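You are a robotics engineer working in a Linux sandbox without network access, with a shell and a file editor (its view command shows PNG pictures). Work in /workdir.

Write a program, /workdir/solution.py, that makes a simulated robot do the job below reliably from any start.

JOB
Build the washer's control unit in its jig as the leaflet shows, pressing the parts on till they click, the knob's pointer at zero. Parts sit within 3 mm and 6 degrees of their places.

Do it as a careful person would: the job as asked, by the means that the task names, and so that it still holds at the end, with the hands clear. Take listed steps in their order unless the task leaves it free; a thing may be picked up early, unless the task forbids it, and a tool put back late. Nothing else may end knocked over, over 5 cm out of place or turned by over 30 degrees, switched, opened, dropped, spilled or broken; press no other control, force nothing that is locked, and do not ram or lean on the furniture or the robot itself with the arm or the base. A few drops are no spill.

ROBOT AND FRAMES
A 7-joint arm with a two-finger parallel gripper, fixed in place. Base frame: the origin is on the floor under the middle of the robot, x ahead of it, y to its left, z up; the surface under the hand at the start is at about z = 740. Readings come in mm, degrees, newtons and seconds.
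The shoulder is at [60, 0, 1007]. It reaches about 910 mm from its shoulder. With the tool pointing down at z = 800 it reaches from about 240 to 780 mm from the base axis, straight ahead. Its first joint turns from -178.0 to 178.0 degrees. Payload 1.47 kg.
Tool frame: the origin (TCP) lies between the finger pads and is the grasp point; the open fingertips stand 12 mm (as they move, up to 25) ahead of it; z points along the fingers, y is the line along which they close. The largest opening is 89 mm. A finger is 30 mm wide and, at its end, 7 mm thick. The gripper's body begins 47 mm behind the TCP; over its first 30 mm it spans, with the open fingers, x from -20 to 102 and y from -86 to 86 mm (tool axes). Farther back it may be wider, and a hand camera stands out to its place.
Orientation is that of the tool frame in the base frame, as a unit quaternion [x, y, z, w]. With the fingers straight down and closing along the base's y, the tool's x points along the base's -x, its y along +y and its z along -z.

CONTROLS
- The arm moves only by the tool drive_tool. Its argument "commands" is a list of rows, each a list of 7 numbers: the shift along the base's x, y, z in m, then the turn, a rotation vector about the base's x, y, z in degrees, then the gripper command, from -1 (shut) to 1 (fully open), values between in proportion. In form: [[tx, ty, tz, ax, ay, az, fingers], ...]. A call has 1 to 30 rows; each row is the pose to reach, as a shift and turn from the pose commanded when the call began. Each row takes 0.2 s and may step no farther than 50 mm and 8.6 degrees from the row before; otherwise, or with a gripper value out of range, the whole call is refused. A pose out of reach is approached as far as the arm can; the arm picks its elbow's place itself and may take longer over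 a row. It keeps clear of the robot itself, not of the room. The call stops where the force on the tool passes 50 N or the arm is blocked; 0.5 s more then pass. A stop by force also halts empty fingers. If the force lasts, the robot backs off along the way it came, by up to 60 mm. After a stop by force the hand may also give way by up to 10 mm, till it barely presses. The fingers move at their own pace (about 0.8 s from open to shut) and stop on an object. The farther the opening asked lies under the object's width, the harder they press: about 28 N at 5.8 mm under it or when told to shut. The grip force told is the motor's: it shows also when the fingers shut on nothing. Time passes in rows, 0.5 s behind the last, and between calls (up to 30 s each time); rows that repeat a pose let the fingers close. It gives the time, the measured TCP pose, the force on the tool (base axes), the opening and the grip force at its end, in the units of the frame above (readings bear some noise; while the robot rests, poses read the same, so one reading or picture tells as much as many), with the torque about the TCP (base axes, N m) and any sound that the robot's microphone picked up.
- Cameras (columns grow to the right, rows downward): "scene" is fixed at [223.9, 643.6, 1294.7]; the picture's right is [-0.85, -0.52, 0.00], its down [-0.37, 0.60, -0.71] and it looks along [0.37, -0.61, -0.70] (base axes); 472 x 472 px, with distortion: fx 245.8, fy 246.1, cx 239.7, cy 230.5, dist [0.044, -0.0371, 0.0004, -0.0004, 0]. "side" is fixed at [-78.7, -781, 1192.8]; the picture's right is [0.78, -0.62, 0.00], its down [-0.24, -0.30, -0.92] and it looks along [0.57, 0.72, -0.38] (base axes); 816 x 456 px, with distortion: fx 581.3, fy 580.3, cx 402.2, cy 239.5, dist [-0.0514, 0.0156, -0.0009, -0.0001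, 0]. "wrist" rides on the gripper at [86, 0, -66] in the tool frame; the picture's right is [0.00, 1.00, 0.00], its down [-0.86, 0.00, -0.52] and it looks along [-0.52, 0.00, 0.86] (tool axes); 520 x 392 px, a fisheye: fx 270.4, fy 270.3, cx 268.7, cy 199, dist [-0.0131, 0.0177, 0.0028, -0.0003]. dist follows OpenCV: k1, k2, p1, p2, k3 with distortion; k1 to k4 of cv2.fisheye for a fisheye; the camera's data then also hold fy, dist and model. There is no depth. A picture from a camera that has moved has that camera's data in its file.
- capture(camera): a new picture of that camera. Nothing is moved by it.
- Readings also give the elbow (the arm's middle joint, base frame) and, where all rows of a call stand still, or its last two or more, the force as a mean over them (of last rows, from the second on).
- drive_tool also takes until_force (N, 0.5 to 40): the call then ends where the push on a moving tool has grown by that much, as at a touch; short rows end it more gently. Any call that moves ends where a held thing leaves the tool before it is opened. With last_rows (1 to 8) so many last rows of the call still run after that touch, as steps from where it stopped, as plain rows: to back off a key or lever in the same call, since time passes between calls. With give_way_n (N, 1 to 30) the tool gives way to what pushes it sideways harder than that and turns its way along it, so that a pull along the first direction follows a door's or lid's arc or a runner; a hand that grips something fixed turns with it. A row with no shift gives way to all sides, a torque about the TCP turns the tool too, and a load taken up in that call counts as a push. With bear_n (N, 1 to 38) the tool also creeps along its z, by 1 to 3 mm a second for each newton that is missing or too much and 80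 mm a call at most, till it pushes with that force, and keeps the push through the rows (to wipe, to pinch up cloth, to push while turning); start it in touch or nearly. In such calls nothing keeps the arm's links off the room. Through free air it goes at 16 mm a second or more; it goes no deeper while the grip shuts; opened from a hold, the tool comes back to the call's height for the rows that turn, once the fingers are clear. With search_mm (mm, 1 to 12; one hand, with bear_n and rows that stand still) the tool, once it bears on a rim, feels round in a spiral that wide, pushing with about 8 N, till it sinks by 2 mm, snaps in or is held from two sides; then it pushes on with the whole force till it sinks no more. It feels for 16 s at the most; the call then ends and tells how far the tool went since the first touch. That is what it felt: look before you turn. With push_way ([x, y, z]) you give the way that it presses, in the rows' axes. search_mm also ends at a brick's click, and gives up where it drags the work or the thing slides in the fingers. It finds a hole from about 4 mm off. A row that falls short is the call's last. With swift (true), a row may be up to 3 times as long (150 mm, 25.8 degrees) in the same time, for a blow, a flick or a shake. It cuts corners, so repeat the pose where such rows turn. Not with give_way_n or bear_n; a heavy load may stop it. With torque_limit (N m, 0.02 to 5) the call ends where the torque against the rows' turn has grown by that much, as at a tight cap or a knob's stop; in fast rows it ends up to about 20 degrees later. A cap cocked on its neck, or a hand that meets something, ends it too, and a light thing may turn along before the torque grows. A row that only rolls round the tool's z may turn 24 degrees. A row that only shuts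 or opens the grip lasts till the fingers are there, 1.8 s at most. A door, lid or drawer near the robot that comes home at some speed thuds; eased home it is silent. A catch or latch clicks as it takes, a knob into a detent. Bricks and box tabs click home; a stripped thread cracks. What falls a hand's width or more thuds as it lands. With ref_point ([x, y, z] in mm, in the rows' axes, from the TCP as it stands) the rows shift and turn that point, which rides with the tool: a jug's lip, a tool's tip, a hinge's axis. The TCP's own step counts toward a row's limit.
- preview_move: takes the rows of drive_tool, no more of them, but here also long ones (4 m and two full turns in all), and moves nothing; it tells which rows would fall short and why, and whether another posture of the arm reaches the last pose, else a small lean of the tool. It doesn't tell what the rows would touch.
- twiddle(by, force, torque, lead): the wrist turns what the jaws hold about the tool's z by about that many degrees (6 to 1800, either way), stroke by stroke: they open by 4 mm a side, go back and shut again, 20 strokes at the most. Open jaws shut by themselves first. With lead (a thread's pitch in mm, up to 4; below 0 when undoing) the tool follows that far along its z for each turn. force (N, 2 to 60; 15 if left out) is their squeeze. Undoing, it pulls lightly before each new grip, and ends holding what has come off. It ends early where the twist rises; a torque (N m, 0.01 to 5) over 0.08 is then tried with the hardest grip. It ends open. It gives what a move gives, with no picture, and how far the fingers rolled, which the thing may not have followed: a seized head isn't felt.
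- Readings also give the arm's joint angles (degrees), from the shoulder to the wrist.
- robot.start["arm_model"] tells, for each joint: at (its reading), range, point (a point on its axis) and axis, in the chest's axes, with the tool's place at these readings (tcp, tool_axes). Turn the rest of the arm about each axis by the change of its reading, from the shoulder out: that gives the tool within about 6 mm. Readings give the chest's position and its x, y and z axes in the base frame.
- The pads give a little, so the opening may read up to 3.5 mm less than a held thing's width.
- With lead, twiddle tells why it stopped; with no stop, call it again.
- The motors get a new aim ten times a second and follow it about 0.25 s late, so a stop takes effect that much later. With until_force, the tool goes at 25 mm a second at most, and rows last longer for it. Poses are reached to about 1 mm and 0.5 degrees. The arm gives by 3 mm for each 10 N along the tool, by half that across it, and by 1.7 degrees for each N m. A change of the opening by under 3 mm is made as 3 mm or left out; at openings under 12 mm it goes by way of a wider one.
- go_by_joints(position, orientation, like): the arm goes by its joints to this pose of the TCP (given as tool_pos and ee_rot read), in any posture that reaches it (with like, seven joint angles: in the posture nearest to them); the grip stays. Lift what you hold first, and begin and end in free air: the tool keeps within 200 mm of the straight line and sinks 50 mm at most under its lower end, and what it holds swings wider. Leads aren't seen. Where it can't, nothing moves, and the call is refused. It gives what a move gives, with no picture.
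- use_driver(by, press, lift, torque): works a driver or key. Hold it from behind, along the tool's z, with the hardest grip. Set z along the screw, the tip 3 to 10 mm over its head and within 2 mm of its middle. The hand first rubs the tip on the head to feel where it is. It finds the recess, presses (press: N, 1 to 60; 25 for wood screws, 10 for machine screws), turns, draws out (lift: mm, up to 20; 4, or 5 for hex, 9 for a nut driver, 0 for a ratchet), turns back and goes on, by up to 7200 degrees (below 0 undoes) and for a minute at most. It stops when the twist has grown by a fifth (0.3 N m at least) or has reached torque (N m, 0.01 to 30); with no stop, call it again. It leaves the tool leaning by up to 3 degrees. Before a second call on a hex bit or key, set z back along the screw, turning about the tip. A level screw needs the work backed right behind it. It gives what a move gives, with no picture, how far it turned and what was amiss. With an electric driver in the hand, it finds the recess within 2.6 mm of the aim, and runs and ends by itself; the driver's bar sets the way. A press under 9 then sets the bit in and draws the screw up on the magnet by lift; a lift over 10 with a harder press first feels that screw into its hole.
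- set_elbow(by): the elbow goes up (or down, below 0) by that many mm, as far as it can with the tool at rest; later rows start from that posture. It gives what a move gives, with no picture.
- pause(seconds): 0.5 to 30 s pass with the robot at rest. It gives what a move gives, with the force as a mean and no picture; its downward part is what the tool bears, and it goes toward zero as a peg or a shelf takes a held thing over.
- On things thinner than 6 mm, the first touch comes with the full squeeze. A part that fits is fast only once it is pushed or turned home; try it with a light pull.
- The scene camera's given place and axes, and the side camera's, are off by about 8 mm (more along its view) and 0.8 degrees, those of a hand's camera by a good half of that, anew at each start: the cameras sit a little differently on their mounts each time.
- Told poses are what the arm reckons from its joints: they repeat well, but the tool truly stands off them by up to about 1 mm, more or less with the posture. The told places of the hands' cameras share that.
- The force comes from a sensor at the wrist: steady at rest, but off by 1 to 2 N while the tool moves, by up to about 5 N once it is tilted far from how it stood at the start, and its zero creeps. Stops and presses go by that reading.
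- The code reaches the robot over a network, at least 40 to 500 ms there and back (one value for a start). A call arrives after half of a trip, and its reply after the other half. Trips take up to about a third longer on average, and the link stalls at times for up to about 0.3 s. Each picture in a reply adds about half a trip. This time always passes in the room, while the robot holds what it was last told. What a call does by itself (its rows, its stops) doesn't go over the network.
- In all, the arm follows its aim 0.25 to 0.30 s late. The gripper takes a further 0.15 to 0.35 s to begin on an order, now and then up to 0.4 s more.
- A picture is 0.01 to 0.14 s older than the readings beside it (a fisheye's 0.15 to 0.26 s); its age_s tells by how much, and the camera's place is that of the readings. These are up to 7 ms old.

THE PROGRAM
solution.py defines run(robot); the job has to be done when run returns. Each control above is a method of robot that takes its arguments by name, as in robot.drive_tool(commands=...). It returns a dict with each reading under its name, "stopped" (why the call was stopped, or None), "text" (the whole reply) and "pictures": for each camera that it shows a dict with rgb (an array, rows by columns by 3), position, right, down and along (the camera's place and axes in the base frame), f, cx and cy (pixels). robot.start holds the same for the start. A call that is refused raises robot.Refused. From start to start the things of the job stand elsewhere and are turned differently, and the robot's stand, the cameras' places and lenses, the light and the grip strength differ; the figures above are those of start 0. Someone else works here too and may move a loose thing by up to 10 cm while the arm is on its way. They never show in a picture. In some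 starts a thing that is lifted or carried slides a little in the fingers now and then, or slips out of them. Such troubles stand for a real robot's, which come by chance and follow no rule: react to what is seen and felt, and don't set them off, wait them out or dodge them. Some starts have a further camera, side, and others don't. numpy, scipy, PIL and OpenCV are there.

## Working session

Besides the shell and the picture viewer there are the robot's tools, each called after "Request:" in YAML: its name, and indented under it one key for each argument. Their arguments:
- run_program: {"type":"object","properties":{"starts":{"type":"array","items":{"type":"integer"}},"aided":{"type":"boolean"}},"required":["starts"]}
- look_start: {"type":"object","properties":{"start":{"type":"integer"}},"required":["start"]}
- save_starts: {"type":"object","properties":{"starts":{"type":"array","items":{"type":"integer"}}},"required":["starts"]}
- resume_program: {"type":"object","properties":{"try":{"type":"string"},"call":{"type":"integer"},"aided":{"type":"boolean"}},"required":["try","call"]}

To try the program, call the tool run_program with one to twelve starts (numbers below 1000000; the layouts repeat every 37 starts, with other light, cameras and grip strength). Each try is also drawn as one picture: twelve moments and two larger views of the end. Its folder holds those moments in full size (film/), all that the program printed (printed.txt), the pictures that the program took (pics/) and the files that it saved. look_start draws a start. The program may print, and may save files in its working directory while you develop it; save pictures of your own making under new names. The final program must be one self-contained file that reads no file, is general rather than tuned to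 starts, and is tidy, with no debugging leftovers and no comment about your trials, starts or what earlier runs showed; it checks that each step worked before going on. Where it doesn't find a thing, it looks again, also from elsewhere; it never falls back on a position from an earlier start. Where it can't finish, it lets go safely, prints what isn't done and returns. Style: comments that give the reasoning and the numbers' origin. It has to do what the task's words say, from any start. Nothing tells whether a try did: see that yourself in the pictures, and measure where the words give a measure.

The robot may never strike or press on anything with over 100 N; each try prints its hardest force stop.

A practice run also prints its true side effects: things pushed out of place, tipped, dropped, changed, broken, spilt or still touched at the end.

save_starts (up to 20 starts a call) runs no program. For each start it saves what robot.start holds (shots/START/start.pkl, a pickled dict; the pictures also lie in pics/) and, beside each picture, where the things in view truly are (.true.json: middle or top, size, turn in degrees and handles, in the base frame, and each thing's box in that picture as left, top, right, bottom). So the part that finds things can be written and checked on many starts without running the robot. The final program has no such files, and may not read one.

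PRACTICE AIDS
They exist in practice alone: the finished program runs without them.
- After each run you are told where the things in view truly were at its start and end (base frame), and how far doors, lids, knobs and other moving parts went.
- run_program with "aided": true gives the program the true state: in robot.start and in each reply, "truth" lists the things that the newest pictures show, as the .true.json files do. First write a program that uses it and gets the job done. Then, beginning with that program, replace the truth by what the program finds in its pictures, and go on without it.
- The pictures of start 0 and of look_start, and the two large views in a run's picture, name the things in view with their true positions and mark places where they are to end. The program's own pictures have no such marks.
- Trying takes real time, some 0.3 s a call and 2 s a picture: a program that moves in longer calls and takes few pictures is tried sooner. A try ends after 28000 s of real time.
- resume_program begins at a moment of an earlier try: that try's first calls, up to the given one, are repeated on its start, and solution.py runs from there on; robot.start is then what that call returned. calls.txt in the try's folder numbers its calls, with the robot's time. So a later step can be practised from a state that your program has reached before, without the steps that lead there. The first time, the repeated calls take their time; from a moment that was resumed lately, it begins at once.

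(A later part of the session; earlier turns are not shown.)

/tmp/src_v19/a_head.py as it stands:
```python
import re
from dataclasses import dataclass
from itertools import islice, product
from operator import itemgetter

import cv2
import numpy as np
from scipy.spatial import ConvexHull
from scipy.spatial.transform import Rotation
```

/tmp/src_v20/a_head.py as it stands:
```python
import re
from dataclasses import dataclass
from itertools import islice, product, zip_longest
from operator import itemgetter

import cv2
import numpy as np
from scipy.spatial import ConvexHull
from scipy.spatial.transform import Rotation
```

```bash
cd /workdir; cat src/a_head.py src/b_geom.py src/c_shape.py src/d_view.py
```

```text
import re
from contextlib import suppress
from dataclasses import dataclass
from itertools import islice, product, zip_longest
from operator import itemgetter

import cv2
import numpy as np
from scipy.spatial import ConvexHull
from scipy.spatial.transform import Rotation


# ---------------------------------------------------------------- geometry
# Poses are 4 x 4 matrices, lengths are in mm and angles in degrees.

UP = np.array([0.0, 0.0, 1.0])


def turn(vector):
    """The rotation matrix of a rotation vector."""
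    return cv2.Rodrigues(np.radians(np.array(vector, float)))[0]


def turn_of(matrix):
    """The rotation vector of a rotation matrix."""
    return Rotation.from_matrix(matrix[:3, :3]).as_rotvec(degrees=True)


def pose(position=(0, 0, 0), rotation=None):
    out = np.eye(4)
    out[:3, 3] = position
    if rotation is not None:
        out[:3, :3] = rotation
    return out


def shift(x=0.0, y=0.0, z=0.0):
    return pose((x, y, z))


def spin(x=0.0, y=0.0, z=0.0):
    return pose(rotation=turn((x, y, z)))


def flat(x, y, z, yaw=0.0):
    return pose((x, y, z), turn((0, 0, yaw)))


def inverse(frame):
    return pose(-frame[:3, :3].T @ frame[:3, 3], frame[:3, :3].T)


def apply(frame, points):
    return np.asarray(points, float) @ frame[:3, :3].T + frame[:3, 3]


def nudged(frame, step):
    """The frame shifted by step[:3] and turned by step[3:], in its own axes."""
    return frame @ pose(step[:3], turn(step[3:6]))


def wrap(angle, period=360.0):
    return (angle + period / 2) % period - period / 2


def heading(vector):
    return float(np.degrees(np.arctan2(vector[1], vector[0])))


def direction(yaw):
    return np.array([np.cos(np.radians(yaw)), np.sin(np.radians(yaw)), 0.0])


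def yaw_of(frame):
    return heading(frame[:3, 0])


def angle_between(a, b):
    return float(np.degrees(np.arccos(np.clip(np.dot(a, b), -1, 1))))


def lattice(xs, ys, zs):
    return np.array(list(product(xs, ys, zs)), float)


def gap(a, b):
    """The distance of two poses, seen from above."""
    return float(np.linalg.norm(a[:2, 3] - b[:2, 3]))


# ---------------------------------------------------------------- shapes

CORNERS = ((-1, -1), (1, -1), (1, 1), (-1, 1))


class Shape:
    """A rigid thing as the camera sees it: its edges, and the solids that hide them."""

    def __init__(self, spacing=1.0):
        self.spacing = spacing
        self.points, self.tangents, self.brighter = [], [], []
        self.boxes, self.drums = [], []

    def edge(self, points, tangents, brighter=0):
        """brighter is 1 if, seen from above, the edge's left side is the brighter one; -1: the right; 0: either."""
        self.points.append(points)
        self.tangents.append(tangents)
        self.brighter.append(brighter)
        return self

    def line(self, a, b, brighter=0):
        a, b = np.array(a, float), np.array(b, float)
        length = np.linalg.norm(b - a)
        count = max(2, int(length / self.spacing))
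        # Corners are blurred in a picture, so the samples keep 0.8 mm off them.
        along = np.linspace(0.8, length - 0.8, count)[:, None] / length
        return self.edge(a + along * (b - a), np.tile((b - a) / length, (count, 1)), brighter)

    def outline(self, corners, z, brighter=0):
        for a, b in zip(corners, corners[1:] + corners[:1]):
            self.line((*a, z), (*b, z), brighter)
        return self

    def rectangle(self, x, y, length, width, z, brighter=0):
        """Like a circle, it runs anticlockwise: its left side is its inside."""
        return self.outline([(x + i * length / 2, y + j * width / 2) for i, j in CORNERS], z, brighter)

    def circle(self, x, y, diameter, z, brighter=0):
        a = np.linspace(0, 2 * np.pi, max(16, int(np.pi * diameter / self.spacing)), endpoint=False)
        return self.edge(np.c_[x + diameter / 2 * np.cos(a), y + diameter / 2 * np.sin(a), 0 * a + z],
                         np.c_[-np.sin(a), np.cos(a), 0 * a], brighter)

    def solid(self, x, y, length, width, low, high):
        self.boxes.append([[x - length / 2, y - width / 2, low], [x + length / 2, y + width / 2, high]])
        return self

    def box(self, x, y, length, width, low, high, hollow=False):
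        self.rectangle(x, y, length, width, high).rectangle(x, y, length, width, low)
        if high - low > 4:
            for i, j in CORNERS:
                corner = (x + i * length / 2, y + j * width / 2)
                self.line((*corner, low), (*corner, high))
        if not hollow:
            return self.solid(x, y, length, width, low, high)
        for side in (-1, 1):
            self.solid(x, y + side * (width / 2 - 2), length, 4, low, high)
            self.solid(x + side * (length / 2 - 2), y, 4, width, low, high)
        return self

    def drum(self, x, y, diameter, low, high, bevel=0.0):
        """An upright cylinder, its top edge bevelled at 45 degrees."""
        self.circle(x, y, diameter - 2 * bevel, high).circle(x, y, diameter, low)
        self.drums.append((x, y, diameter / 2, low, high - bevel))
        if bevel:
            self.circle(x, y, diameter, high - bevel)
            self.drums.append((x, y, diameter / 2 - bevel, high - bevel, high))
        return self

    def joined(self, other, x, z):
        """A new shape: this one with the other set on it."""
        both, offset = Shape(self.spacing), np.array([x, 0, z])
        both.points = self.points + [points + offset for points in other.points]
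        both.tangents, both.brighter = self.tangents + other.tangents, self.brighter + other.brighter
        both.boxes = self.boxes + [np.array(box) + offset for box in other.boxes]
        both.drums = self.drums + [np.array(drum) + (x, 0, 0, z, z) for drum in other.drums]
        return both

    def hides(self, eye, points, margin=-0.15):
        """Which of the points the solids, grown by the margin, hide from the eye."""
        ray = points - eye
        ray = np.where(np.abs(ray) < 1e-9, 1e-9, ray)
        hidden = np.zeros(len(points), bool)
        for low, high in self.boxes:
            a, b = (np.array(low) - margin - eye) / ray, (np.array(high) + margin - eye) / ray
            enter, leave = np.minimum(a, b).max(1), np.maximum(a, b).min(1)
            hidden |= (enter < leave) & (enter < 1) & (leave > 0)
        for x, y, radius, low, high in self.drums:
            off = eye[:2] - (x, y)
            square = (ray[:, :2] ** 2).sum(1)
            middle = -(ray[:, :2] @ off) / square
            spread = middle ** 2 - (off @ off - (radius + margin) ** 2) / square
            half = np.sqrt(np.maximum(spread, 0))
            a, b = (low - margin - eye[2]) / ray[:, 2], (high + margin - eye[2]) / ray[:, 2]
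            enter = np.maximum(middle - half, np.minimum(a, b))
            leave = np.minimum(middle + half, np.maximum(a, b))
            hidden |= (spread > 0) & (enter < leave) & (enter < 1) & (leave > 0)
        return hidden

    def edges(self, eye):
        """The points, tangents, edge numbers and brighter sides of what the eye sees."""
        points, tangents = list(self.points), list(self.tangents)
        for x, y, radius, low, high in self.drums:
            distance = np.hypot(eye[0] - x, eye[1] - y)
            if distance > 1.5 * radius and high - low > 2:
                z = np.linspace(low + 0.8, high - 0.8, max(2, int((high - low) / self.spacing)))
                for side in (-1, 1):
                    a = np.arctan2(eye[1] - y, eye[0] - x) + side * np.arccos(radius / distance)
                    points.append(np.c_[0 * z + x + radius * np.cos(a), 0 * z + y + radius * np.sin(a), z])
                    tangents.append(np.tile(UP, (len(z), 1)))
        number = np.concatenate([np.full(len(p), i) for i, p in enumerate(points)])
        brighter = np.r_[self.brighter, np.zeros(len(points))][number]
        points, tangents = np.vstack(points), np.vstack(tangents)
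        seen = ~self.hides(eye, points)
        return points[seen], tangents[seen], number[seen], brighter[seen]


@dataclass
class Bulk:
    """The room that something takes up: a box or a drum, by the frame at its middle and its half sizes."""
    frame: np.ndarray
    half: np.ndarray
    round: bool = False

    def points(self):
        return apply(self.frame, lattice(*(np.linspace(-half, half, int(half / 6) + 2) for half in self.half)))

    def distances(self, points):
        """How far each of the points is from it; below zero if inside."""
        local = np.abs(apply(inverse(self.frame), points))
        if self.round:
            local[..., 0], local[..., 1] = np.hypot(local[..., 0], local[..., 1]), 0
        over = local - self.half
        return np.linalg.norm(np.maximum(over, 0), axis=-1) + np.minimum(over.max(-1), 0)

    def top_over(self, points):
        """The height of its top if it stands over or under any of the points; else zero."""
        middle = self.frame[2, 3]
        over = self.distances(points * (1, 1, 0) + middle * UP).min() < 0
        return over * (middle + np.abs(self.frame[2, :3]) @ self.half)

    def hides(self, eye, points, margin):
        (x, y, z), to_own = self.half, inverse(self.frame)
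        return Shape().solid(0, 0, 2 * x, 2 * y, -z, z).hides(apply(to_own, eye), apply(to_own, points), margin)


def clearance(points, bulks):
    return min((bulk.distances(points).min() for bulk in bulks), default=np.inf)

# ---------------------------------------------------------------- pictures

# How far the fingertips stand ahead of the TCP at each opening, found by
# touching the bench with them.
TIP_DEPTH = ((0, 8, 18, 31, 44, 58, 71, 89), (24.5, 25.0, 25.3, 24.9, 23.9, 21.7, 18.5, 12.3))


def tip_depth(opening):
    return float(np.interp(opening, *TIP_DEPTH))


def finger_solids(opening):
    """The fingers and their links in the tool frame (30 mm wide, 7 mm thick at the end)."""
    tip, solids = tip_depth(opening), Shape()
    for side in (-1, 1):
        solids.solid(0, side * (opening / 2 + 4), 30, 8, tip - 60, tip)
        solids.solid(0, side * (opening / 2 + 20), 38, 32, -70, tip - 42)
    return solids.solid(0, 0, 76, 170, -110, -47)


class View:
    """A picture of the wrist camera, with the tool's pose and opening at that time."""

    def __init__(self, picture, tool, opening, mount):
        self.rgb = picture['rgb']
        # The square root evens out the grain between dark and bright parts.
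        self.tones = cv2.GaussianBlur(np.sqrt(self.rgb.astype(np.float32) + 6) * 16, (0, 0), 0.6)
        logs = np.log(cv2.GaussianBlur(self.rgb.astype(np.float32), (0, 0), 0.9) + 3)
        # Blueness, greenness and brightness as logarithms: light and exposure only add to them.
        self.tints = logs @ np.float32([[-1, 0, 1], [-0.5, 1, -0.5], [1 / 3, 1 / 3, 1 / 3]]).T
        self.focal = np.array([picture['f'], picture['fy']])
        self.centre = np.array([picture['cx'], picture['cy']])
        self.dist = np.array(picture['dist'], float)
        axes = np.stack([picture[name] for name in ('right', 'down', 'along')], 1)
        self.told = pose(picture['position'], Rotation.from_matrix(axes).as_matrix())
        self.tool, self.opening = tool, opening
        self.fingers = finger_solids(opening)
        self.remount(mount)

    def remount(self, mount):
        """Corrects the told camera pose by the mounting error."""
        self.camera = self.told @ mount
        self.eye = self.camera[:3, 3]

    def bend(self, angle):
        square = angle ** 2
        return angle * (1 + square * np.polyval(self.dist[::-1], square))

    def project(self, points, camera=None):
        camera = self.camera if camera is None else camera
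        local = (points - camera[:3, 3]) @ camera[:3, :3]
        off_axis = np.hypot(local[..., 0], local[..., 1]) + 1e-9
        scale = self.bend(np.minimum(np.arctan2(off_axis, local[..., 2]), 1.5)) / off_axis
        return self.centre + self.focal * local[..., :2] * scale[..., None]

    def rays(self, pixels):
        local = (np.asarray(pixels, float) - self.centre) / self.focal
        bent = np.linalg.norm(local, axis=-1, keepdims=True) + 1e-9
        angle = bent
        for _ in range(6):
            angle = angle + bent - self.bend(angle)
        return np.concatenate([local / bent * np.sin(angle), np.cos(angle)], -1) @ self.camera[:3, :3].T

    def on_level(self, pixels, z):
        rays = self.rays(pixels)
        return self.eye + rays * (z - self.eye[2]) / np.minimum(rays[..., 2:], -1e-3)

    def inside(self, pixels, border=5):
        """Whether pixels lie in the picture and in the lens's image circle."""
        rows, columns = self.rgb.shape[:2]
        u, v = pixels[..., 0], pixels[..., 1]
        return ((u > border) & (u < columns - 1 - border) & (v > border) & (v < rows - 1 - border)
                & (np.hypot(u - columns / 2, v - rows / 2) < 0.53 * columns - border))

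    def shows(self, points, margin=1.5):
        to_tool = inverse(self.tool)
        return self.inside(self.project(points)) & ~self.fingers.hides(
            apply(to_tool, self.eye), apply(to_tool, points), margin)

    def sample(self, pixels, image=None):
        pixels = pixels.astype(np.float32)
        return cv2.remap(self.tones if image is None else image, pixels[..., 0], pixels[..., 1],
                         cv2.INTER_LINEAR, borderMode=cv2.BORDER_REPLICATE)

    def silhouette(self, points):
        """The mask of the points' hull."""
        hull = cv2.convexHull(np.int32(16 * self.project(points)))
        return cv2.fillConvexPoly(np.zeros(self.rgb.shape[:2], np.uint8), hull, 1, shift=4) > 0


def grown(mask, pixels):
    return cv2.dilate(np.uint8(mask), np.ones((2 * pixels + 1,) * 2)) > 0


def pixels_of(mask):
    return np.argwhere(mask)[:, ::-1]


def centre_of(mask, otherwise=None):
    moments = cv2.moments(mask.view(np.uint8), True)
    return np.array([moments['m10'], moments['m01']]) / moments['m00'] if moments['m00'] else otherwise
```

```bash
cd /workdir; cat src/e_fit.py src/f_parts.py
```

```text
# ---------------------------------------------------------------- fitting shapes to pictures

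class Edges:
    """A shape's edges as predicted in one view, and where the picture really has them."""

    STEP = 0.5      # pixels between the samples across an edge
    FAINT = 3.0     # tone steps per pixel that grain and soft shadows reach

    def __init__(self, view, shape, frame, reach, covers=()):
        points, tangents, number, brighter = shape.edges(apply(inverse(frame), view.eye))
        world = apply(frame, points)
        seen = view.shows(world, 0.5)
        for cover, where in covers:
            to_cover = inverse(where)
            seen &= ~cover.hides(apply(to_cover, view.eye), apply(to_cover, world), 0.5)
        pixels = view.project(world)
        along = (view.project(world + 0.1 * tangents @ frame[:3, :3].T) - pixels) * 10
        stretch = np.linalg.norm(along, axis=1)
        # An edge that points at the camera shrinks to nothing and tells nothing.
        scale = view.focal[0] / np.linalg.norm(world - view.eye, axis=1)
        seen &= stretch > 0.25 * scale
        self.view, self.points, self.number, self.brighter = view, points[seen], number[seen], brighter[seen]
        self.normals = along[seen, ::-1] / stretch[seen, None] * (1, -1)
        self.pixels, self.reach = pixels[seen], reach
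        self.foreshortening = np.minimum(1, stretch[seen] / scale[seen])
        self.tolerance = np.maximum(0.9, 0.4 * scale[seen])     # the blur, or the 0.4 mm to which the shapes are known
        if len(self.points):
            self.contrast = self.contrast_across()
            self.offset, self.strength = self.nearest_edge()
            self.weight = self.foreshortening / (1 + (1.5 * self.FAINT / self.strength) ** 2)

    def contrast_across(self):
        """For each sample, the picture's slope at each step from -reach to +reach."""
        across = np.arange(-self.reach - self.STEP, self.reach + 1.5 * self.STEP, self.STEP)
        profile = self.view.sample(self.pixels[:, None] + across[None, :, None] * self.normals[:, None])
        slope = profile[:, 2:] - profile[:, :-2]
        # Averaging with the neighbours on the same edge lifts faint edges out of the grain.
        total, count = slope.copy(), np.ones(len(slope))
        for k in (1, 2):
            near = np.linalg.norm(self.pixels[k:] - self.pixels[:-k], axis=1) < 12
            same = (self.number[k:] == self.number[:-k]) & near
            total[k:] += slope[:-k] * same[:, None, None]
            total[:-k] += slope[k:] * same[:, None, None]
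            count[k:] += same
            count[:-k] += same
        slope = total / count[:, None, None]
        # Shadows change the brightness alone, so a change of colour counts double.
        grey = slope.mean(2, keepdims=True)
        size = np.sqrt(grey[..., 0] ** 2 + 4 * ((slope - grey) ** 2).mean(2))
        return size * (grey[..., 0] * self.brighter[:, None] >= 0)

    def nearest_edge(self):
        """The offset and strength of the peak of contrast that is both near and clear."""
        size = self.contrast
        inner, across = size[:, 1:-1], np.arange(1, size.shape[1] - 1) * self.STEP - self.reach
        peak = (inner >= size[:, :-2]) & (inner >= size[:, 2:])
        merit = peak * inner / (inner + 2 * self.FAINT) * np.exp(-0.5 * (across / (0.8 * self.reach)) ** 2)
        best, row = merit.argmax(1), np.arange(len(size))
        left, middle, right = size[row, best], size[row, best + 1], size[row, best + 2]
        fraction = np.clip(0.5 * (left - right) / np.minimum(left - 2 * middle + right, -1e-6), -0.5, 0.5)
        return across[best] + fraction * self.STEP, middle * (merit.max(1) > 0) + 1e-6

    def travel(self, frame, camera=None):
        """How many pixels each sample moves across its edge if the shape is at this frame."""
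        return ((self.view.project(apply(frame, self.points), camera) - self.pixels) * self.normals).sum(1)

    def misses(self, frame, camera=None):
        return self.travel(frame, camera) - self.offset

    def support(self, frame):
        """For each sample, how well (0 to 1) the picture bears the edge out."""
        return np.exp(-0.5 * (self.misses(frame) / self.tolerance) ** 2) / (1 + (self.FAINT / self.strength) ** 2)


def slopes_of(function, state):
    base = function(state)
    return base, np.stack([(function(state + probe) - base) / 0.01 for probe in np.eye(len(state)) * 0.01], 1)


def robust_step(misses, weight, state, spread, softness):
    """Gauss-Newton on edge misses: outliers fade out, and the spread holds the state near zero."""
    base, slopes = slopes_of(misses, state)
    step = np.zeros(len(state))
    for _ in range(4):
        trust = weight / (1 + ((base + slopes @ step) / softness) ** 2) ** 2
        normal = slopes.T @ (slopes * trust[:, None]) + np.diag(1 / spread ** 2)
        step = -np.linalg.solve(normal, slopes.T @ (trust * base) + state / spread ** 2)
    return state + step


def fit(view, shape, frame, play, axes=np.eye(3), covers=()):
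    """Moves a shape till its edges match the picture. Returns its frame and the support (0 to 1).

    play tells how far it may shift along and turn about the given axes, which pass
    through its origin; up to three of the six may be other than zero.
    """
    free, pivot = np.flatnonzero(play), pose(frame[:3, 3], axes)
    play = np.array(play, float)[free]

    def moved(state):
        step = np.zeros(6)
        step[free] = state
        return nudged(pivot, step) @ inverse(pivot) @ frame

    # Parallel edges a few pixels apart make false matches, so a grid of
    # poses, about a pixel apart, is tried first.
    edges = Edges(view, shape, frame, 24, covers)
    if len(edges.points) < 12:
        return frame, 0.0
    some = slice(None, None, len(edges.points) // 400 + 1)
    slopes = slopes_of(lambda state: edges.travel(moved(state)), 0 * play)[1][some]
    counts = np.clip(np.percentile(np.abs(slopes), 90, axis=0) * play, 1, 12).astype(int)
    grid = np.array(list(product(*(np.linspace(-p, p, 2 * n + 1) for p, n in zip(play, counts)))))
    column = np.clip(np.rint((slopes @ grid.T + edges.reach) / edges.STEP), 0, edges.contrast.shape[1] - 1)
    merit = edges.contrast[some] / (edges.contrast[some] + 2 * edges.FAINT)
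    merit = np.average(np.take_along_axis(merit, column.astype(int), 1), 0, edges.foreshortening[some])
    # The slight pull to the middle settles the directions that no edge tells about.
    state = grid[(merit - 0.01 * np.abs(grid / play).sum(1)).argmax()]

    for reach in (3, 2, 2):
        edges = Edges(view, shape, moved(state), reach, covers)
        if len(edges.points) < 12:
            return frame, 0.0
        state = robust_step(lambda s: edges.misses(moved(s)), edges.weight, state, play, reach / 2.5)
    # A long part's sides fit however far it is shifted along them, so each
    # direction is judged by the edges that tell about it, and the worst counts.
    telling = slopes_of(lambda s: edges.travel(moved(s)), state)[1] ** 2 * edges.foreshortening[:, None] + 1e-9
    return moved(state), float((edges.support(moved(state)) @ telling / telling.sum(0)).min())


def fit_mount(views, shape, frame):
    """The camera's mounting error, and the flat pose of a shape, from views of it from several sides.

    Returns both and the support.
    """
    frames = []
    for view in views:
        # The mounting error counts twice, in the first guess and in this picture: up to 30 mm in all.
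        tries = [fit(view, shape, frame @ pose(start), (10, 10, 16, 0, 0, 0), frame[:3, :3])[0]
                 for start in lattice((-18, 0, 18), (-18, 0, 18), (0,))]
        tries = [fit(view, shape, each, (3, 3, 0, 0, 0, 3), frame[:3, :3]) for each in tries]
        frames.append(max(tries, key=itemgetter(1))[0])
    state = np.zeros(9)
    spread = np.array([6, 6, 6, 0.6, 0.6, 0.6, 10, 10, 2])    # the task's figures, and the survey's error
    mount = lambda s: nudged(np.eye(4), s[:6])
    placed = lambda s: nudged(frame, (s[6], s[7], 0, 0, 0, s[8]))
    for reach, softness in ((3, 30), (4, 2), (3, 1.2), (2, 0.8), (2, 0.8)):
        edges = [Edges(view, shape, where, reach) for view, where in zip(views, frames)]
        edges = [e for e in edges if len(e.points)]
        state = robust_step(lambda s: np.concatenate([e.misses(placed(s), e.view.told @ mount(s)) for e in edges]),
                            np.concatenate([e.weight for e in edges]), state, spread, softness)
        frames = [placed(state)] * len(views)
        for view in views:
            view.remount(mount(state))
    return mount(state), placed(state), float(np.concatenate([e.support(placed(state)) for e in edges]).mean())


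def fit_askew(views, shape, frame):
    """Fits all six degrees of freedom to pictures from several sides. Returns the frame and the support."""
    frames = [fit(view, shape, frame, (10, 8, 0, 0, 0, 3), frame[:3, :3])[0] for view in views]
    state, spread = np.zeros(6), np.array([20, 20, 10, 8, 5, 6])
    for reach, softness in ((3, 30), (5, 3), (4, 2), (3, 1.2), (2, 0.8)):
        edges = [e for e in (Edges(view, shape, where, reach) for view, where in zip(views, frames)) if len(e.points)]
        if not edges:
            return frame, 0.0
        state = robust_step(lambda s: np.concatenate([e.misses(nudged(frame, s)) for e in edges]),
                            np.concatenate([e.weight for e in edges]), state, spread, softness)
        frames = [nudged(frame, state)] * len(views)
    return frames[0], float(np.concatenate([e.support(frames[0]) for e in edges]).mean())


# ---------------------------------------------------------------- the kit
# The sizes were measured on the parts, in pictures from several sides. Each
# frame has its origin under the middle of the thing and the axes of the built
# unit: x to the right as seen from the jig's label, y to the rear, z up.

def jig_shape():
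    shape = Shape(2).box(0, 0, 299.4, 114, 0, 8).rectangle(0, -49.7, 100, 12, 8)
    shape.box(136.3, 0, 11.8, 84.2, 8, 20)
    for i, j in CORNERS:
        shape.circle(141 * i, 48.2 * j, 8, 9).box(121.3 * i, 35.9 * j, 18, 12.4, 8, 20)
    for side in (-1, 1):
        shape.box(-136.3, 25.05 * side, 11.8, 34.1, 8, 20)      # the notch for the tab lies between
        shape.line((112.2 * side, -29, 11), (112.2 * side, 29, 11))
    return shape


def housing_shape():
    shape = Shape(2).box(0, 0, 259.4, 59.4, 0, 10.5, hollow=True).box(-139.2, 0, 19, 12, 1.5, 9.3)
    # The top of the lip catches more light than what lies on either side of it.
    shape.rectangle(0, 0, 251.4, 51.5, 16.4, 1).rectangle(0, 0, 247.4, 47.6, 16.4, -1)
    for side in (-1, 1):
        shape.solid(0, 24.8 * side, 251.4, 2, 0, 16.4).solid(124.7 * side, 0, 2, 51.5, 0, 16.4)
        for x in (37, 43, 109, 115):        # the edges of the ribs that bear the board
            shape.line((x * side, -23, 6), (x * side, 23, 6))
    return shape


def board_shape():
    shape = Shape(1.5).solid(0, 0, 229, 46, 0, 2).box(-41.5, 0, 23, 22, 2, 20)
    shape.outline([(-122.75, -23), (122.75, -23), (122.75, 23), (-114.75, 23), (-122.75, 15)], 2)
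    shape.drum(-109, 0, 7.5, 2, 6).box(-74, 0, 12, 12, 2, 6).box(0, 0, 32, 10, 2, 6).drum(38, 0, 7.5, 2, 6)
    for x in (62, 86, 110):
        shape.box(x, 0, 8, 12, 2, 6)
    return shape


def fascia_shape():
    shape = Shape(1.5).box(0, 0, 259, 59, 0, 19.7).circle(-74, 0, 11, 19.2, -1)
    shape.circle(-74, 0, 30.8, 24, -1).rectangle(0, 0, 39.2, 17, 24, -1)      # the rims for ring and bezel
    for x in (-114, 46, 68, 90, 112):       # the rings printed round the buttons, 1 mm wide
        shape.circle(x, 0, 16.1, 19.7, 1).circle(x, 0, 18.1, 19.7, -1)
    return shape


def display_shape():
    shape = Shape().box(0, 0, 43.6, 21.7, 0, 17)
    for x in (-13.9, -5, 5, 13.9):
        shape.rectangle(x, 0, 6.2, 12.4, 17)
    return shape


@dataclass(eq=False)
class Kind:
    """A kind of part."""
    name: str
    shape: Shape
    size: tuple             # length, width and height
    tint: tuple             # blueness, greenness and brightness against the mat
    period: float           # the turn after which it looks and fits the same; 0: any turn
    tips: float             # how high over its foot the fingertips stay, to clear what surrounds its seat
    round: bool = False
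    body: tuple = None      # what the fingers take, if not the whole: middle x, length, width, height
    mark: tuple = None      # a point and its tint, which tell one end from the other
    socket: tuple = None    # length and width of the hollow in its foot

    def __post_init__(self):
        self.body = self.body or (0, *self.size)
        self.long = self.size[0] > 200
        self.points = np.vstack(self.shape.points)
        if self.socket and self.round:
            self.shape.circle(0, 0, self.socket[0], 0, 1)
        elif self.socket:
            self.shape.rectangle(0, 0, *self.socket, 0, 1)

    def loop(self, length, width, z):
        """Points round the part's axis: on a circle if it is round, else on a rectangle."""
        rays = np.array([direction(yaw) for yaw in range(0, 360, 15)])
        if not self.round:
            rays /= np.abs(rays).max(1, keepdims=True)
        return rays * (length / 2, width / 2, 0) + z * UP


def cap(colour, tint):
    return Kind(f'{colour} cap', Shape(0.7).drum(0, 0, 13.9, 0.4, 12, bevel=1), (14.1, 14.1, 12), tint, 0, 2.5,
                round=True, socket=(5.7, 5.7))


JIG = Kind('jig', jig_shape(), (299.4, 114, 20), (-0.45, 0, 0.3), 360, 0,
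           mark=((42, -49.7, 8), (-1.6, 0.4, 0.2)))     # its yellow label
HOUSING = Kind('housing', housing_shape(), (259.4, 59.4, 16.4), (-0.38, 0, 0.25), 360, 2,
               body=(0, 259.4, 59.4, 10.5), mark=((-141, 0, 9), (-0.37, 0, -0.5)))      # its tab
BOARD = Kind('circuit board', board_shape(), (245.5, 46, 20), (-0.3, 0.5, -0.2), 360, 6,
             body=(-41.5, 23, 22, 20), mark=((-41.5, 7, 20), (-1.6, 0.4, 0.1)))         # its transformer
FASCIA = Kind('fascia', fascia_shape(), (259, 59, 27), (-0.42, 0, 0.7), 360, 4,
              body=(0, 259, 59, 19.7), mark=((-74, 0, 19), (-0.35, 0, -0.8)))           # its hole for the shaft
CAPACITOR = Kind('capacitor', Shape(0.7).drum(0, 0, 15.7, 0, 17.4, bevel=1.7),
                 (16, 16, 17.5), (-0.28, -0.3, 0), 0, 8.5, round=True, socket=(7.4, 7.4))
SELECTOR = Kind('selector switch', Shape(0.7).box(0, 0, 22, 22, 0, 14).drum(0, 0, 5.8, 14, 36),
                (22, 22, 36), (-0.55, 0.03, 0.5), 90, 4, body=(0, 22, 22, 14))
DISPLAY = Kind('display module', display_shape(), (43.6, 21.7, 17), (-0.42, 0, -0.55), 180, 6, socket=(32.3, 10.5))
BUZZER = Kind('buzzer', Shape(0.7).drum(0, 0, 12.7, 0, 14.7, bevel=0.5).circle(0, 0, 2.7, 14.7, 1),
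              (12.6, 12.6, 14.7), (-0.37, 0, -0.75), 0, 5, round=True, socket=(7.7, 7.7))
RELAY = Kind('relay', Shape(0.7).box(0, 0, 15, 19, 0, 16.8), (15, 19, 16.8), (-1.65, 0.03, -0.05), 180, 8,
             socket=(8.2, 12.3))
RING = Kind('dial ring', Shape().drum(0, 0, 43.5, 0, 8.8).circle(0, 0, 35.4, 8.8),
            (43.5, 43.5, 8.8), (-0.4, 0, 0.2), 0, 1.8, round=True)
BEZEL = Kind('display bezel', Shape().box(0, 0, 49.8, 27.7, 0, 8.9).rectangle(0, 0, 38.2, 16.3, 8.9),
             (49.8, 27.7, 8.9), (-0.36, 0, -0.7), 180, 1.8, socket=(44.4, 22.5))
KNOB = Kind('programme knob', Shape().drum(0, 0, 27.2, 0.3, 24, bevel=1.4).rectangle(0, 7.1, 2.3, 10.1, 24.2, -1),
            (27.2, 27.2, 24), (-0.42, 0, 0.7), 360, 11, round=True,
            mark=((0, 8, 24), (-1.0, -0.25, 0.2)), socket=(6, 6))                       # its pointer
RED_CAP = cap('red', (-1.35, -0.45, -0.25))
GREY_CAP = cap('grey', (-0.37, 0, 0.12))
GREEN_CAP = cap('green', (-0.1, 0.6, -0.25))

# The leaflet stands on the bench like an easel: 420 mm wide, 315 mm up its
# face, leaning back by 32 degrees. Its frame is at the middle of its foot.
LEAFLET_LEAN = spin(x=-32)
LEAFLET = Shape(3).line((-210, 0, 1), (210, 0, 1))
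LEAFLET.line((-210, 0, 1), apply(LEAFLET_LEAN, (-210, 0, 120))).line((210, 0, 1), apply(LEAFLET_LEAN, (210, 0, 120)))

# The leaflet's steps: each part, what it goes onto, and its seat there (x and height).
STEPS = (
    (HOUSING, JIG, 0, 11), (BOARD, HOUSING, 0, 6),
    (CAPACITOR, BOARD, -109, 2), (SELECTOR, BOARD, -74, 2),
    (DISPLAY, BOARD, 0, 2), (BUZZER, BOARD, 38, 2),
    (RELAY, BOARD, 62, 2), (RELAY, BOARD, 86, 2), (RELAY, BOARD, 110, 2),
    (FASCIA, HOUSING, 0, 11.3),
    (RING, FASCIA, -74, 20), (BEZEL, FASCIA, 0, 20), (KNOB, FASCIA, -74, 20.7),
    (RED_CAP, FASCIA, -114, 20), (GREY_CAP, FASCIA, 46, 20), (GREY_CAP, FASCIA, 68, 20),
    (GREY_CAP, FASCIA, 90, 20), (GREEN_CAP, FASCIA, 112, 20))
SMALL_KINDS = tuple(dict.fromkeys(step[0] for step in STEPS if not step[0].long))
```

```bash
cd /workdir; cat src/g_bench.py
```

```text
# ---------------------------------------------------------------- what lies on the bench

def chroma(tints):
    return np.hypot(tints[..., 0], 1.5 * tints[..., 1])


def foreign(tints):
    """Which tints, taken against the mat, are not the mat's.

    Grey differs from the blue by 0.37. Shadows keep the mat's hue and darken it by up to 1;
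    the sides of dark parts mirror its blue, but the darker they are, the more so.
    """
    blueness, brightness = tints[..., 0], tints[..., 2]
    return (chroma(tints) > 0.17) | (brightness > 0.6) | (brightness + 2.5 * blueness < -1.05)


def misfit(tints, tint):
    """How unlike a tint others are; about 1 for the same paint. Strong colours vary more."""
    spread = 0.07 + 0.2 * np.abs(np.hypot(tint[0] + 0.4, tint[1]))
    return np.linalg.norm((tints - tint) / (spread, spread, 0.3), axis=-1)


@dataclass(eq=False)
class Thing:
    kind: Kind
    frame: np.ndarray
    belief: float = 1.0         # 0: something is there, but a close look did not bear out what
    distance: float = 0.0       # from the camera, when it was fitted
    shape: Shape = None         # its own, with all that has been fitted onto it

    def __post_init__(self):
        self.shape = self.shape or self.kind.shape

    @property
    def middle(self):
        return apply(self.frame, (0, 0, self.kind.body[3] / 2))

    @property
    def points(self):
        return apply(self.frame, self.kind.points)

    @property
    def upright(self):
        return self.frame[2, 2] > 0.9

    @property
    def bulk(self):
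        length, width, height = self.kind.size
        tab = 19 if self.kind is HOUSING else 0
        return Bulk(self.frame @ shift(-tab / 2, 0, height / 2), np.array([length + tab, width, height]) / 2,
                    self.kind.round)

    @property
    def solids(self):
        """Its bulk in detail."""
        boxes = [Bulk(self.frame @ pose(np.mean(box, 0)), np.ptp(box, axis=0) / 2) for box in self.shape.boxes]
        return boxes + [Bulk(self.frame @ shift(x, y, (low + high) / 2), np.array([radius, radius, (high - low) / 2]), True)
                        for x, y, radius, low, high in self.shape.drums]

    def overturned(self):
        """Its frame with top and foot exchanged."""
        return self.frame @ shift(z=self.kind.size[2]) @ spin(x=180)

    def grounded(self):
        """Its frame, turned as it is, with its middle over the origin and its lowest point at height zero."""
        return shift(*-self.middle[:2], -self.points[:, 2].min()) @ self.frame


def rests(kind):
    """The ways in which a small part can lie: its frame, the period of its yaw, and how likely that is."""
    ways = [(np.eye(4), kind.period, 1.0)]
    if kind.socket:     # the selector can't stand on its shaft, and the ring looks the same either way up
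        ways.append((spin(x=180), 0 if kind.round else 180, 0.75))
    if kind.round or kind.size[0] < 40:     # display and bezel are too slim to stay on end
        ways.append((spin(y=90), 360, 1.0 if kind is SELECTOR else 0.75))
    if kind.size[0] != kind.size[1]:
        ways.append((spin(y=90) @ spin(z=90), 360, 0.75))
    return [(Thing(kind, turned).grounded(), period, chance) for turned, period, chance in ways]


class Plan:
    """The bench from above, pieced together from the nearest picture of each cell. Known bulks are left blank."""

    CELL = 4.0

    def __init__(self, views, middle, half, z, known=()):
        steps = np.arange(-half, half, self.CELL)
        self.cells = np.stack(np.broadcast_arrays(middle[0] + steps, middle[1] + steps[:, None], z), -1)
        self.tints = np.zeros(self.cells.shape, np.float32)
        nearest = np.full(self.cells.shape[:2], 700.0)
        for view in views:
            distance = np.linalg.norm(self.cells - view.eye, axis=-1)
            better = distance < nearest
            better[better] = view.shows(self.cells[better], 4)
            self.tints[better] = view.sample(view.project(self.cells), view.tints)[better]
            nearest[better] = distance[better]
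        for bulk in known:
            nearest[bulk.distances(self.cells) < 6] = 700
        self.mat = np.float32((nearest < 700) * np.where(foreign(self.tints), -1, 1))

    def alike(self, tint):
        """1 for cells of this tint, 0.3 for other things, -1 for the mat and 0 where nothing was seen."""
        likeness = np.maximum(np.exp(-0.25 * misfit(self.tints, tint) ** 2), 0.3)
        return np.float32(likeness * (self.mat < 0) - (self.mat > 0))

    def match(self, patches, period):
        """The flat frame at which the patches (map, x, y, length, width) have the best mean, and that mean."""
        steps = np.arange(-72, 73) * self.CELL
        offsets = np.stack(np.meshgrid(steps, steps), -1)
        best = (-2.0, None)
        for yaw in range(0, period, 3):
            local = offsets @ turn((0, 0, yaw))[:2, :2]
            kernels = {}
            for values, x, y, length, width in patches:
                inside = np.all(np.abs(local - (x, y)) <= (length / 2, width / 2), axis=-1)
                kernels.setdefault(id(values), [values, 0])[1] += inside / inside.sum() / len(patches)
            score = sum(cv2.filter2D(values, -1, kernel, borderType=cv2.BORDER_CONSTANT)
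                        for values, kernel in kernels.values())
            if score.max() > best[0]:
                best = (float(score.max()), flat(*self.cells.reshape(-1, 3)[score.argmax()], yaw))
        return best[1], best[0]

    def strip(self, kind):
        """The best match for a long thing: its paint, with mat all round."""
        length, width, _ = kind.size
        patches = [(self.alike(kind.tint), 0, 0, length - 8, width - 8)] * 4
        for side in (-1, 1):
            patches += [(self.mat, 0, side * (width / 2 + 14), length, 12),
                        (self.mat, side * (length / 2 + 20), 0, 24, width)]
        return self.match(patches, 180)

    def outline(self):
        """The mat's outline: the hull of its largest piece."""
        _, labels, stats, _ = cv2.connectedComponentsWithStats(
            cv2.erode(np.uint8(self.mat > 0), np.ones((3, 3))))
        return ConvexHull(self.cells[labels == 1 + stats[1:, 4].argmax()][:, :2]).equations


class Bench:
    """What is known of the bench: its height, the jig, the leaflet and the loose parts."""

    def __init__(self, level):
        self.level = level
        self.mat = self.edge = self.jig = self.leaflet = None
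        self.things = []

    def furniture(self, jig=True):
        fixed = []
        if self.leaflet is not None:
            fixed.append(Bulk(self.leaflet @ LEAFLET_LEAN @ shift(0, 90, 155), np.array([218, 96, 168])))
        if jig and self.jig is not None:
            # The jig's plate, its blocks, and the room for the unit.
            fixed += [Bulk(self.jig @ shift(z=half[2]), np.array(half))
                      for half in ((149.7, 57, 4.5), (142.2, 42.1, 10), (130, 30, 34))]
        return fixed

    def large(self):
        return self.furniture() + [thing.bulk for thing in self.things if thing.kind.long]

    def on_mat(self, points, margin=0.0):
        return (points[..., :2] @ self.edge[:, :2].T + self.edge[:, 2]).max(-1) <= -margin

    def learn_mat(self, views):
        """The mat is the bluest large area; green and purple things are left out first."""
        tints = np.vstack([view.tints[:240:4, ::4].reshape(-1, 3) for view in views])
        tints = tints[np.abs(tints[:, 1]) < 0.1]
        self.mat = np.median(tints[tints[:, 0] > np.percentile(tints[:, 0], 80)], 0)
        for _ in range(3):
            self.mat = np.median(tints[np.linalg.norm((tints - self.mat)[:, :2], axis=1) < 0.12], 0)

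    def balance(self, view):
        """Takes a picture's tints against the mat in it: the exposure changes from one to the next."""
        same = np.linalg.norm((view.tints - self.mat)[..., :2], axis=-1) < 0.12
        view.tints = view.tints - np.float32(np.median(view.tints[same], 0) if same.sum() > 2000 else self.mat)
        return view

    # ------------------------------------------------------------ the large things

    def find_long(self, kind, plan, views):
        """A long thing: a strip of its paint, borne out by its edges."""
        frame, score = plan.strip(kind)
        frame[2, 3] = self.level
        ends = [Thing(kind, *self.refit(kind.shape, frame @ spin(z=turned), views, (14, 10, 0, 0, 0, 4)))
                for turned in (0, 180)]
        thing = max(ends, key=lambda end: end.belief * self.marked(end, views, 6))
        return thing if score > 0.6 and thing.belief > 0.2 or score > 0.35 and thing.belief > 0.4 else None

    def find_leaflet(self, plan, views):
        """The leaflet's foot: 420 mm of paper with mat in front of it and at both ends."""
        paper = -plan.mat
        frame, score = plan.match([(paper, -105, 16, 210, 24), (paper, 105, 16, 210, 24), (plan.mat, 0, -16, 420, 24),
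                                   (plan.mat, -238, 6, 32, 24), (plan.mat, 238, 6, 32, 24)], 360)
        frame[2, 3] = self.level
        return self.refit(LEAFLET, frame, views, (16, 10, 0, 0, 0, 4))[0] if score > 0.7 else None

    @staticmethod
    def refit(shape, frame, views, play):
        """Fits a shape in the picture that shows the most of it, from nearest."""
        points = apply(frame, np.vstack(shape.points)[::9])
        view = max(views, key=lambda view: view.shows(points).mean() - np.linalg.norm(view.eye - frame[:3, 3]) / 1000)
        return fit(view, shape, frame, play, frame[:3, :3])

    @staticmethod
    def marked(thing, views, play):
        """From 1 if the nearest picture shows a thing's mark within the play of its place, down to 0.4 if not."""
        point, tint = thing.kind.mark
        around = apply(thing.frame, point + lattice(*[np.linspace(-play, play, 9)] * 2, (0,)))
        views = [view for view in views if view.shows(around).all()]
        if not views:
            return 0.7
        view = min(views, key=lambda view: np.linalg.norm(view.eye - around[0]))
        unlike = np.percentile(misfit(view.sample(view.project(around)[None], view.tints)[0], tint), 5)
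        return 0.4 + 0.6 * np.exp(-0.1 * unlike ** 2)

    # ------------------------------------------------------------ the small parts

    def blind(self, view, bulks):
        """The mask of where a picture can't show the mat: beyond its edge, and behind the fingers and the bulks."""
        rows, columns = view.rgb.shape[:2]
        points = view.on_level(lattice(range(0, rows, 2), range(0, columns, 2), (0,))[:, 1::-1], self.level)
        clear = self.on_mat(points)
        clear[clear] = view.shows(points[clear], 2.5)
        for bulk in bulks:
            clear[clear] = ~bulk.hides(view.eye, points[clear], 3)
        return ~clear.reshape(-1, len(range(0, columns, 2))).repeat(2, 0).repeat(2, 1)[:rows, :columns]

    def update(self, view, others=()):
        """Brings the loose parts up to date with a picture. Others, from other sides, help to tell top from foot."""
        stuff = foreign(view.tints)
        not_mat = np.float32(grown(stuff | self.blind(view, self.furniture()), 2))
        self.things = [thing for thing in self.things
                       if view.sample(view.project(thing.points)[None], not_mat).mean() > 0.5]
        blind = self.blind(view, self.large())
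        for spot, distance in self.spots(view, stuff & ~blind, blind):
            shadows = {thing: view.silhouette(thing.points) for thing in self.things if not thing.kind.long}
            known = [thing for thing, mask in shadows.items() if (mask & spot).sum() > 0.1 * mask.sum()]
            explained = grown(sum((shadows[thing] for thing in known), 0 * spot), 3)
            stray = (spot & ~explained).sum() > max(25, 0.15 * spot.sum())
            # A part is fitted anew only if it has moved or is now seen from much nearer.
            thing = None
            if len(known) < 2 and (stray or any(other.distance > 1.2 * distance for other in known)):
                thing = self.recognise(view, spot, blind, others)
            if thing and (stray or thing.belief > 0.6 * min(known[0].belief, 0.6)):
                self.things = [other for other in self.things if other not in known]
            else:
                thing = known and stray and self.recognise(view, spot & ~explained, blind | explained, others)
            if thing:
                thing.distance = distance
                self.things.append(thing)

    def spots(self, view, stuff, blind):
        """The patches that are the size of a small part or two and lie mostly in open mat, with their distances."""
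        _, labels, stats, _ = cv2.connectedComponentsWithStats(np.uint8(stuff))
        for label in np.flatnonzero((stats[:, 4] > 25) & (stats[:, 4] < 20000)):
            spot = labels == label
            points = view.on_level(pixels_of(spot), self.level + 8)
            distance = np.linalg.norm(points.mean(0) - view.eye)
            if (5 < np.linalg.norm(points - points.mean(0), axis=1).max() < 65 and distance < 520
                    and blind[grown(spot, 1) & ~spot].mean() < 0.35):
                yield spot, distance

    def recognise(self, view, spot, blind, others=()):
        """The kind and pose that explain a spot best, by its paint, its outline and its edges; or None."""
        depth = cv2.distanceTransform(np.uint8(spot), cv2.DIST_L2, 3)
        tint = view.tints[depth >= min(2.5, 0.6 * depth.max())].mean(0)
        if chroma(tint) > 0.5:
            # The blur spreads a strong colour; the true outline is where it has faded to less than half.
            spot = spot & (chroma(view.tints) > 0.45 * chroma(tint))
        filled = view.silhouette(view.on_level(pixels_of(spot), self.level)) & ~blind
        centre = centre_of(filled)

        def centre_on_spot(thing):
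            height = thing.middle[2]
            thing.frame[:3, 3] += view.on_level(centre, height) - thing.middle
            for _ in range(2):
                own = centre_of(view.silhouette(thing.points[::2]) & ~blind, centre)
                thing.frame[:3, 3] += view.on_level(centre, height) - view.on_level(own, height)
            return thing

        def likeness(thing, play):
            own = view.silhouette(thing.points[::2]) & ~blind
            mark = self.marked(thing, [view], play) if thing.kind.mark and thing.upright else 1
            return np.count_nonzero(own & filled) / np.count_nonzero(own | filled) * mark * thing.belief

        guesses = []
        for kind in SMALL_KINDS:
            paint = np.exp(-0.04 * misfit(tint, kind.tint) ** 2)
            for rest, period, chance in rests(kind) if paint > 0.6 else ():
                turned = [centre_on_spot(Thing(kind, flat(0, 0, self.level, yaw) @ rest, paint * chance))
                          for yaw in range(0, period or 1, 30)]
                guesses += sorted(((likeness(guess, 2), guess, period) for guess in turned), key=itemgetter(0))[-4:]
        # Fitting takes time, so it is done only for the guesses that cover the spot about as well as the best.
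        least = max([0.2] + [0.5 * score for score, _, _ in guesses])
        found = []
        for score, guess, period in guesses:
            if score > least:
                guess.frame, support = fit(view, guess.kind.shape, guess.frame, (3, 3, 0, 0, 0, 16 if period else 0))
                also = [other for other in others if other.shows(guess.points[::5]).all()]
                supports = [support] + [fit(other, guess.kind.shape, guess.frame, (1.5, 1.5, 0, 0, 0, 0))[1] for other in also]
                # The socket tells top from foot; where neither end shows well, the better one is not marked down.
                twin = Thing(guess.kind, guess.overturned())
                ends = [np.prod([self.right_end(thing, each) for each in (view, *also)]) for thing in (guess, twin)]
                guess.belief = np.mean(supports) * likeness(guess, 1) * ends[0] / min(1, max(ends))
                # The more pictures there are, the more their edges count.
                found.append((guess.belief * np.mean(supports) ** (len(also) / 2), guess))
        return max((each for each in found if each[1].belief > 0.25), key=itemgetter(0), default=(0, None))[1]

    @staticmethod
    def right_end(thing, view):
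        """How much likelier a pose gets by whether the end that faces the camera shows a socket.

        A socket is darker than its rim by 0.4 to 2 in brightness, the middle of a top by 0.2 at most.
        """
        kind, eye = thing.kind, apply(inverse(thing.frame), view.eye)
        foot = eye[2] < 0
        if not kind.socket or not view.shows(thing.points[::5]).all():
            return 1.0

        def brightness(size):
            points = apply(thing.frame, kind.loop(*size, 0 if foot else kind.size[2]))
            return view.sample(view.project(points)[None], view.tints)[0, :, 2]

        socket = np.array(kind.socket)
        inside = np.r_[brightness(0.3 * socket), brightness(socket - 2)]
        darker = np.median(brightness((socket + kind.size[:2]) / 2)) - np.percentile(inside, 20)
        facing = np.interp(abs(eye[2]) / np.linalg.norm(eye), (0.15, 0.35), (0, 1))
        return np.interp(darker, (0.2, 0.45), (0.4, 1.5) if foot else (1, 0.4)) ** facing

    # ------------------------------------------------------------ a part that has fallen onto something

    def changes(self, view, before):
        """The mask of what a picture shows on and by the jig that an earlier one from the same pose did not."""
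        rows, columns = view.rgb.shape[:2]
        points = view.on_level(np.dstack(np.meshgrid(range(columns), range(rows))), self.level + 20)
        then = before.sample(before.project(points), before.tints)
        # The unit's play and the arm's friction shift things by up to 2 pixels.
        around = np.ones((5, 5))
        beyond = np.maximum(view.tints - cv2.dilate(then, around), cv2.erode(then, around) - view.tints)
        mask = (beyond > (0.08, 0.06, 0.12)).any(-1) & foreign(view.tints)
        mask &= (np.abs(apply(inverse(self.jig), points)[..., :2]) < (290, 190)).all(-1)
        for thing in self.things:
            mask &= ~grown(view.silhouette(thing.points), 4)
        return mask

    def patches(self, view, before):
        """The three largest patches of change, with their holes filled and the thin lines of shifted edges left out."""
        mask = cv2.morphologyEx(np.uint8(self.changes(view, before)), cv2.MORPH_OPEN, np.ones((3, 3))) > 0
        labels = cv2.connectedComponents(np.uint8(grown(mask, 2)))[1] * mask
        sizes = np.bincount(labels[mask], minlength=1)
        return [view.silhouette(view.on_level(pixels_of(labels == label), self.level))
                for label in np.argsort(-sizes)[:3] if sizes[label] > 25]

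    def footprint(self, views, befores, solids):
        """Where two pictures of the jig agree that a small thing has come to lie: points at its mid-height, or None."""
        found = []
        for masks in product(*map(self.patches, views, befores)) if len(views) == len(befores) == 2 else ():
            # The sight lines through the two patches' middles pass closest at the thing's.
            heights = self.level + np.arange(6.0, 80)[:, None]
            lines = [view.on_level(centre_of(mask), heights) for view, mask in zip(views, masks)]
            apart, middles = np.linalg.norm(lines[0] - lines[1], axis=1), np.mean(lines, 0)
            # Its shadow draws that point down, but it is at least 4 mm over any plate beneath.
            floor = max(solid.top_over(middles[[apart.argmin()]]) for solid in solids if solid.half[:2].min() > 20)
            middle = middles[max(apart.argmin(), np.searchsorted(heights[:, 0], floor + 4))]
            cells = middle + lattice(range(-36, 37, 2), range(-36, 37, 2), (0,))
            shares = [view.sample(view.project(cells)[None], np.float32(mask))[0] for view, mask in zip(views, masks)]
            cells = cells[np.minimum(*shares) > 0.5]
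            if apart.min() < 10 and len(cells) > 15:        # half of what the buzzer, the smallest part, covers
                found.append(cells)
        return max(found, key=len, default=None)

    def evidence(self, kind, view, before):
        """For each pixel, how much it speaks for a part of this kind: its paint, where it was not before."""
        new = ~self.blind(view, self.large())
        if before is not None:
            new |= self.changes(view, before)
        likeness = np.exp(-0.1 * misfit(view.tints, kind.tint) ** 2)
        return np.float32(np.where(foreign(view.tints), likeness - 1 + 1.3 * new, -1))

    def cover(self, kind, views, befores, point):
        """The frame near a point at which a long part's top covers the most evidence; good to about 5 mm.

        Six degrees of freedom are too many for a grid: the best of random poses are varied, ever less.
        """
        maps = [self.evidence(kind, view, before) for view, before in zip_longest(views, befores)]
        top = lattice(np.linspace(-0.48, 0.48, 24), np.linspace(-0.42, 0.42, 5), (0,)) * kind.size
        top[:, 2] = 2 if kind is BOARD else kind.body[3]
        random = np.random.default_rng(0)
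        states = (*point[:2], self.level + 25, 0, 0, 0) + random.uniform(-1, 1, (3000, 6)) * (150, 150, 25, 10, 6, 90)
        for generation in range(10):
            turns = Rotation.from_euler('xyz', states[:, 3:], degrees=True).as_matrix()
            points, scores = top @ turns.transpose(0, 2, 1) + states[:, None, :3], 0
            for view, values in zip(views, maps):
                rays = view.eye - points
                size = np.sqrt(np.abs((rays * turns[:, None, :, 2]).sum(-1)) / np.linalg.norm(rays, axis=-1) ** 3)
                seen = view.shows(points.reshape(-1, 3)).reshape(size.shape)
                scores += (view.sample(view.project(points), values) * seen * size).mean(1)
            best = states[np.argsort(-scores)[:30]]
            varied = best.repeat(20, 0) + random.normal(size=(600, 6)) * (20, 20, 10, 8, 4, 6) * 0.75 ** generation
            states = np.vstack([best, varied])
            states[:, 2], states[:, 3] = states[:, 2].clip(self.level, self.level + 60), states[:, 3].clip(-35, 35)
        return pose(best[0, :3], turns[scores.argmax()])

    def find_askew(self, kind, frame, views):
        """A long part that lies roughly at a frame, perhaps with one end or side propped up; or None."""
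        ends = []
        for turned in (0, 180):
            thing = Thing(kind, frame @ spin(z=turned), 0)
            # Height and roll are the least sure, and neighbouring edges trap the fit: it gets a few jolts.
            for jolt in (shift(), shift(z=8), spin(x=12), spin(x=-12), shift(z=-8)):
                jolted = Thing(kind, *fit_askew(views, kind.shape, thing.frame @ jolt))
                thing = max(thing, jolted, key=lambda each: each.belief)
            ends.append(thing)
        thing = max(ends, key=lambda end: end.belief * self.marked(end, views, 3))
        return thing if thing.belief > 0.45 and thing.frame[2, 2] > 0.8 else None
```

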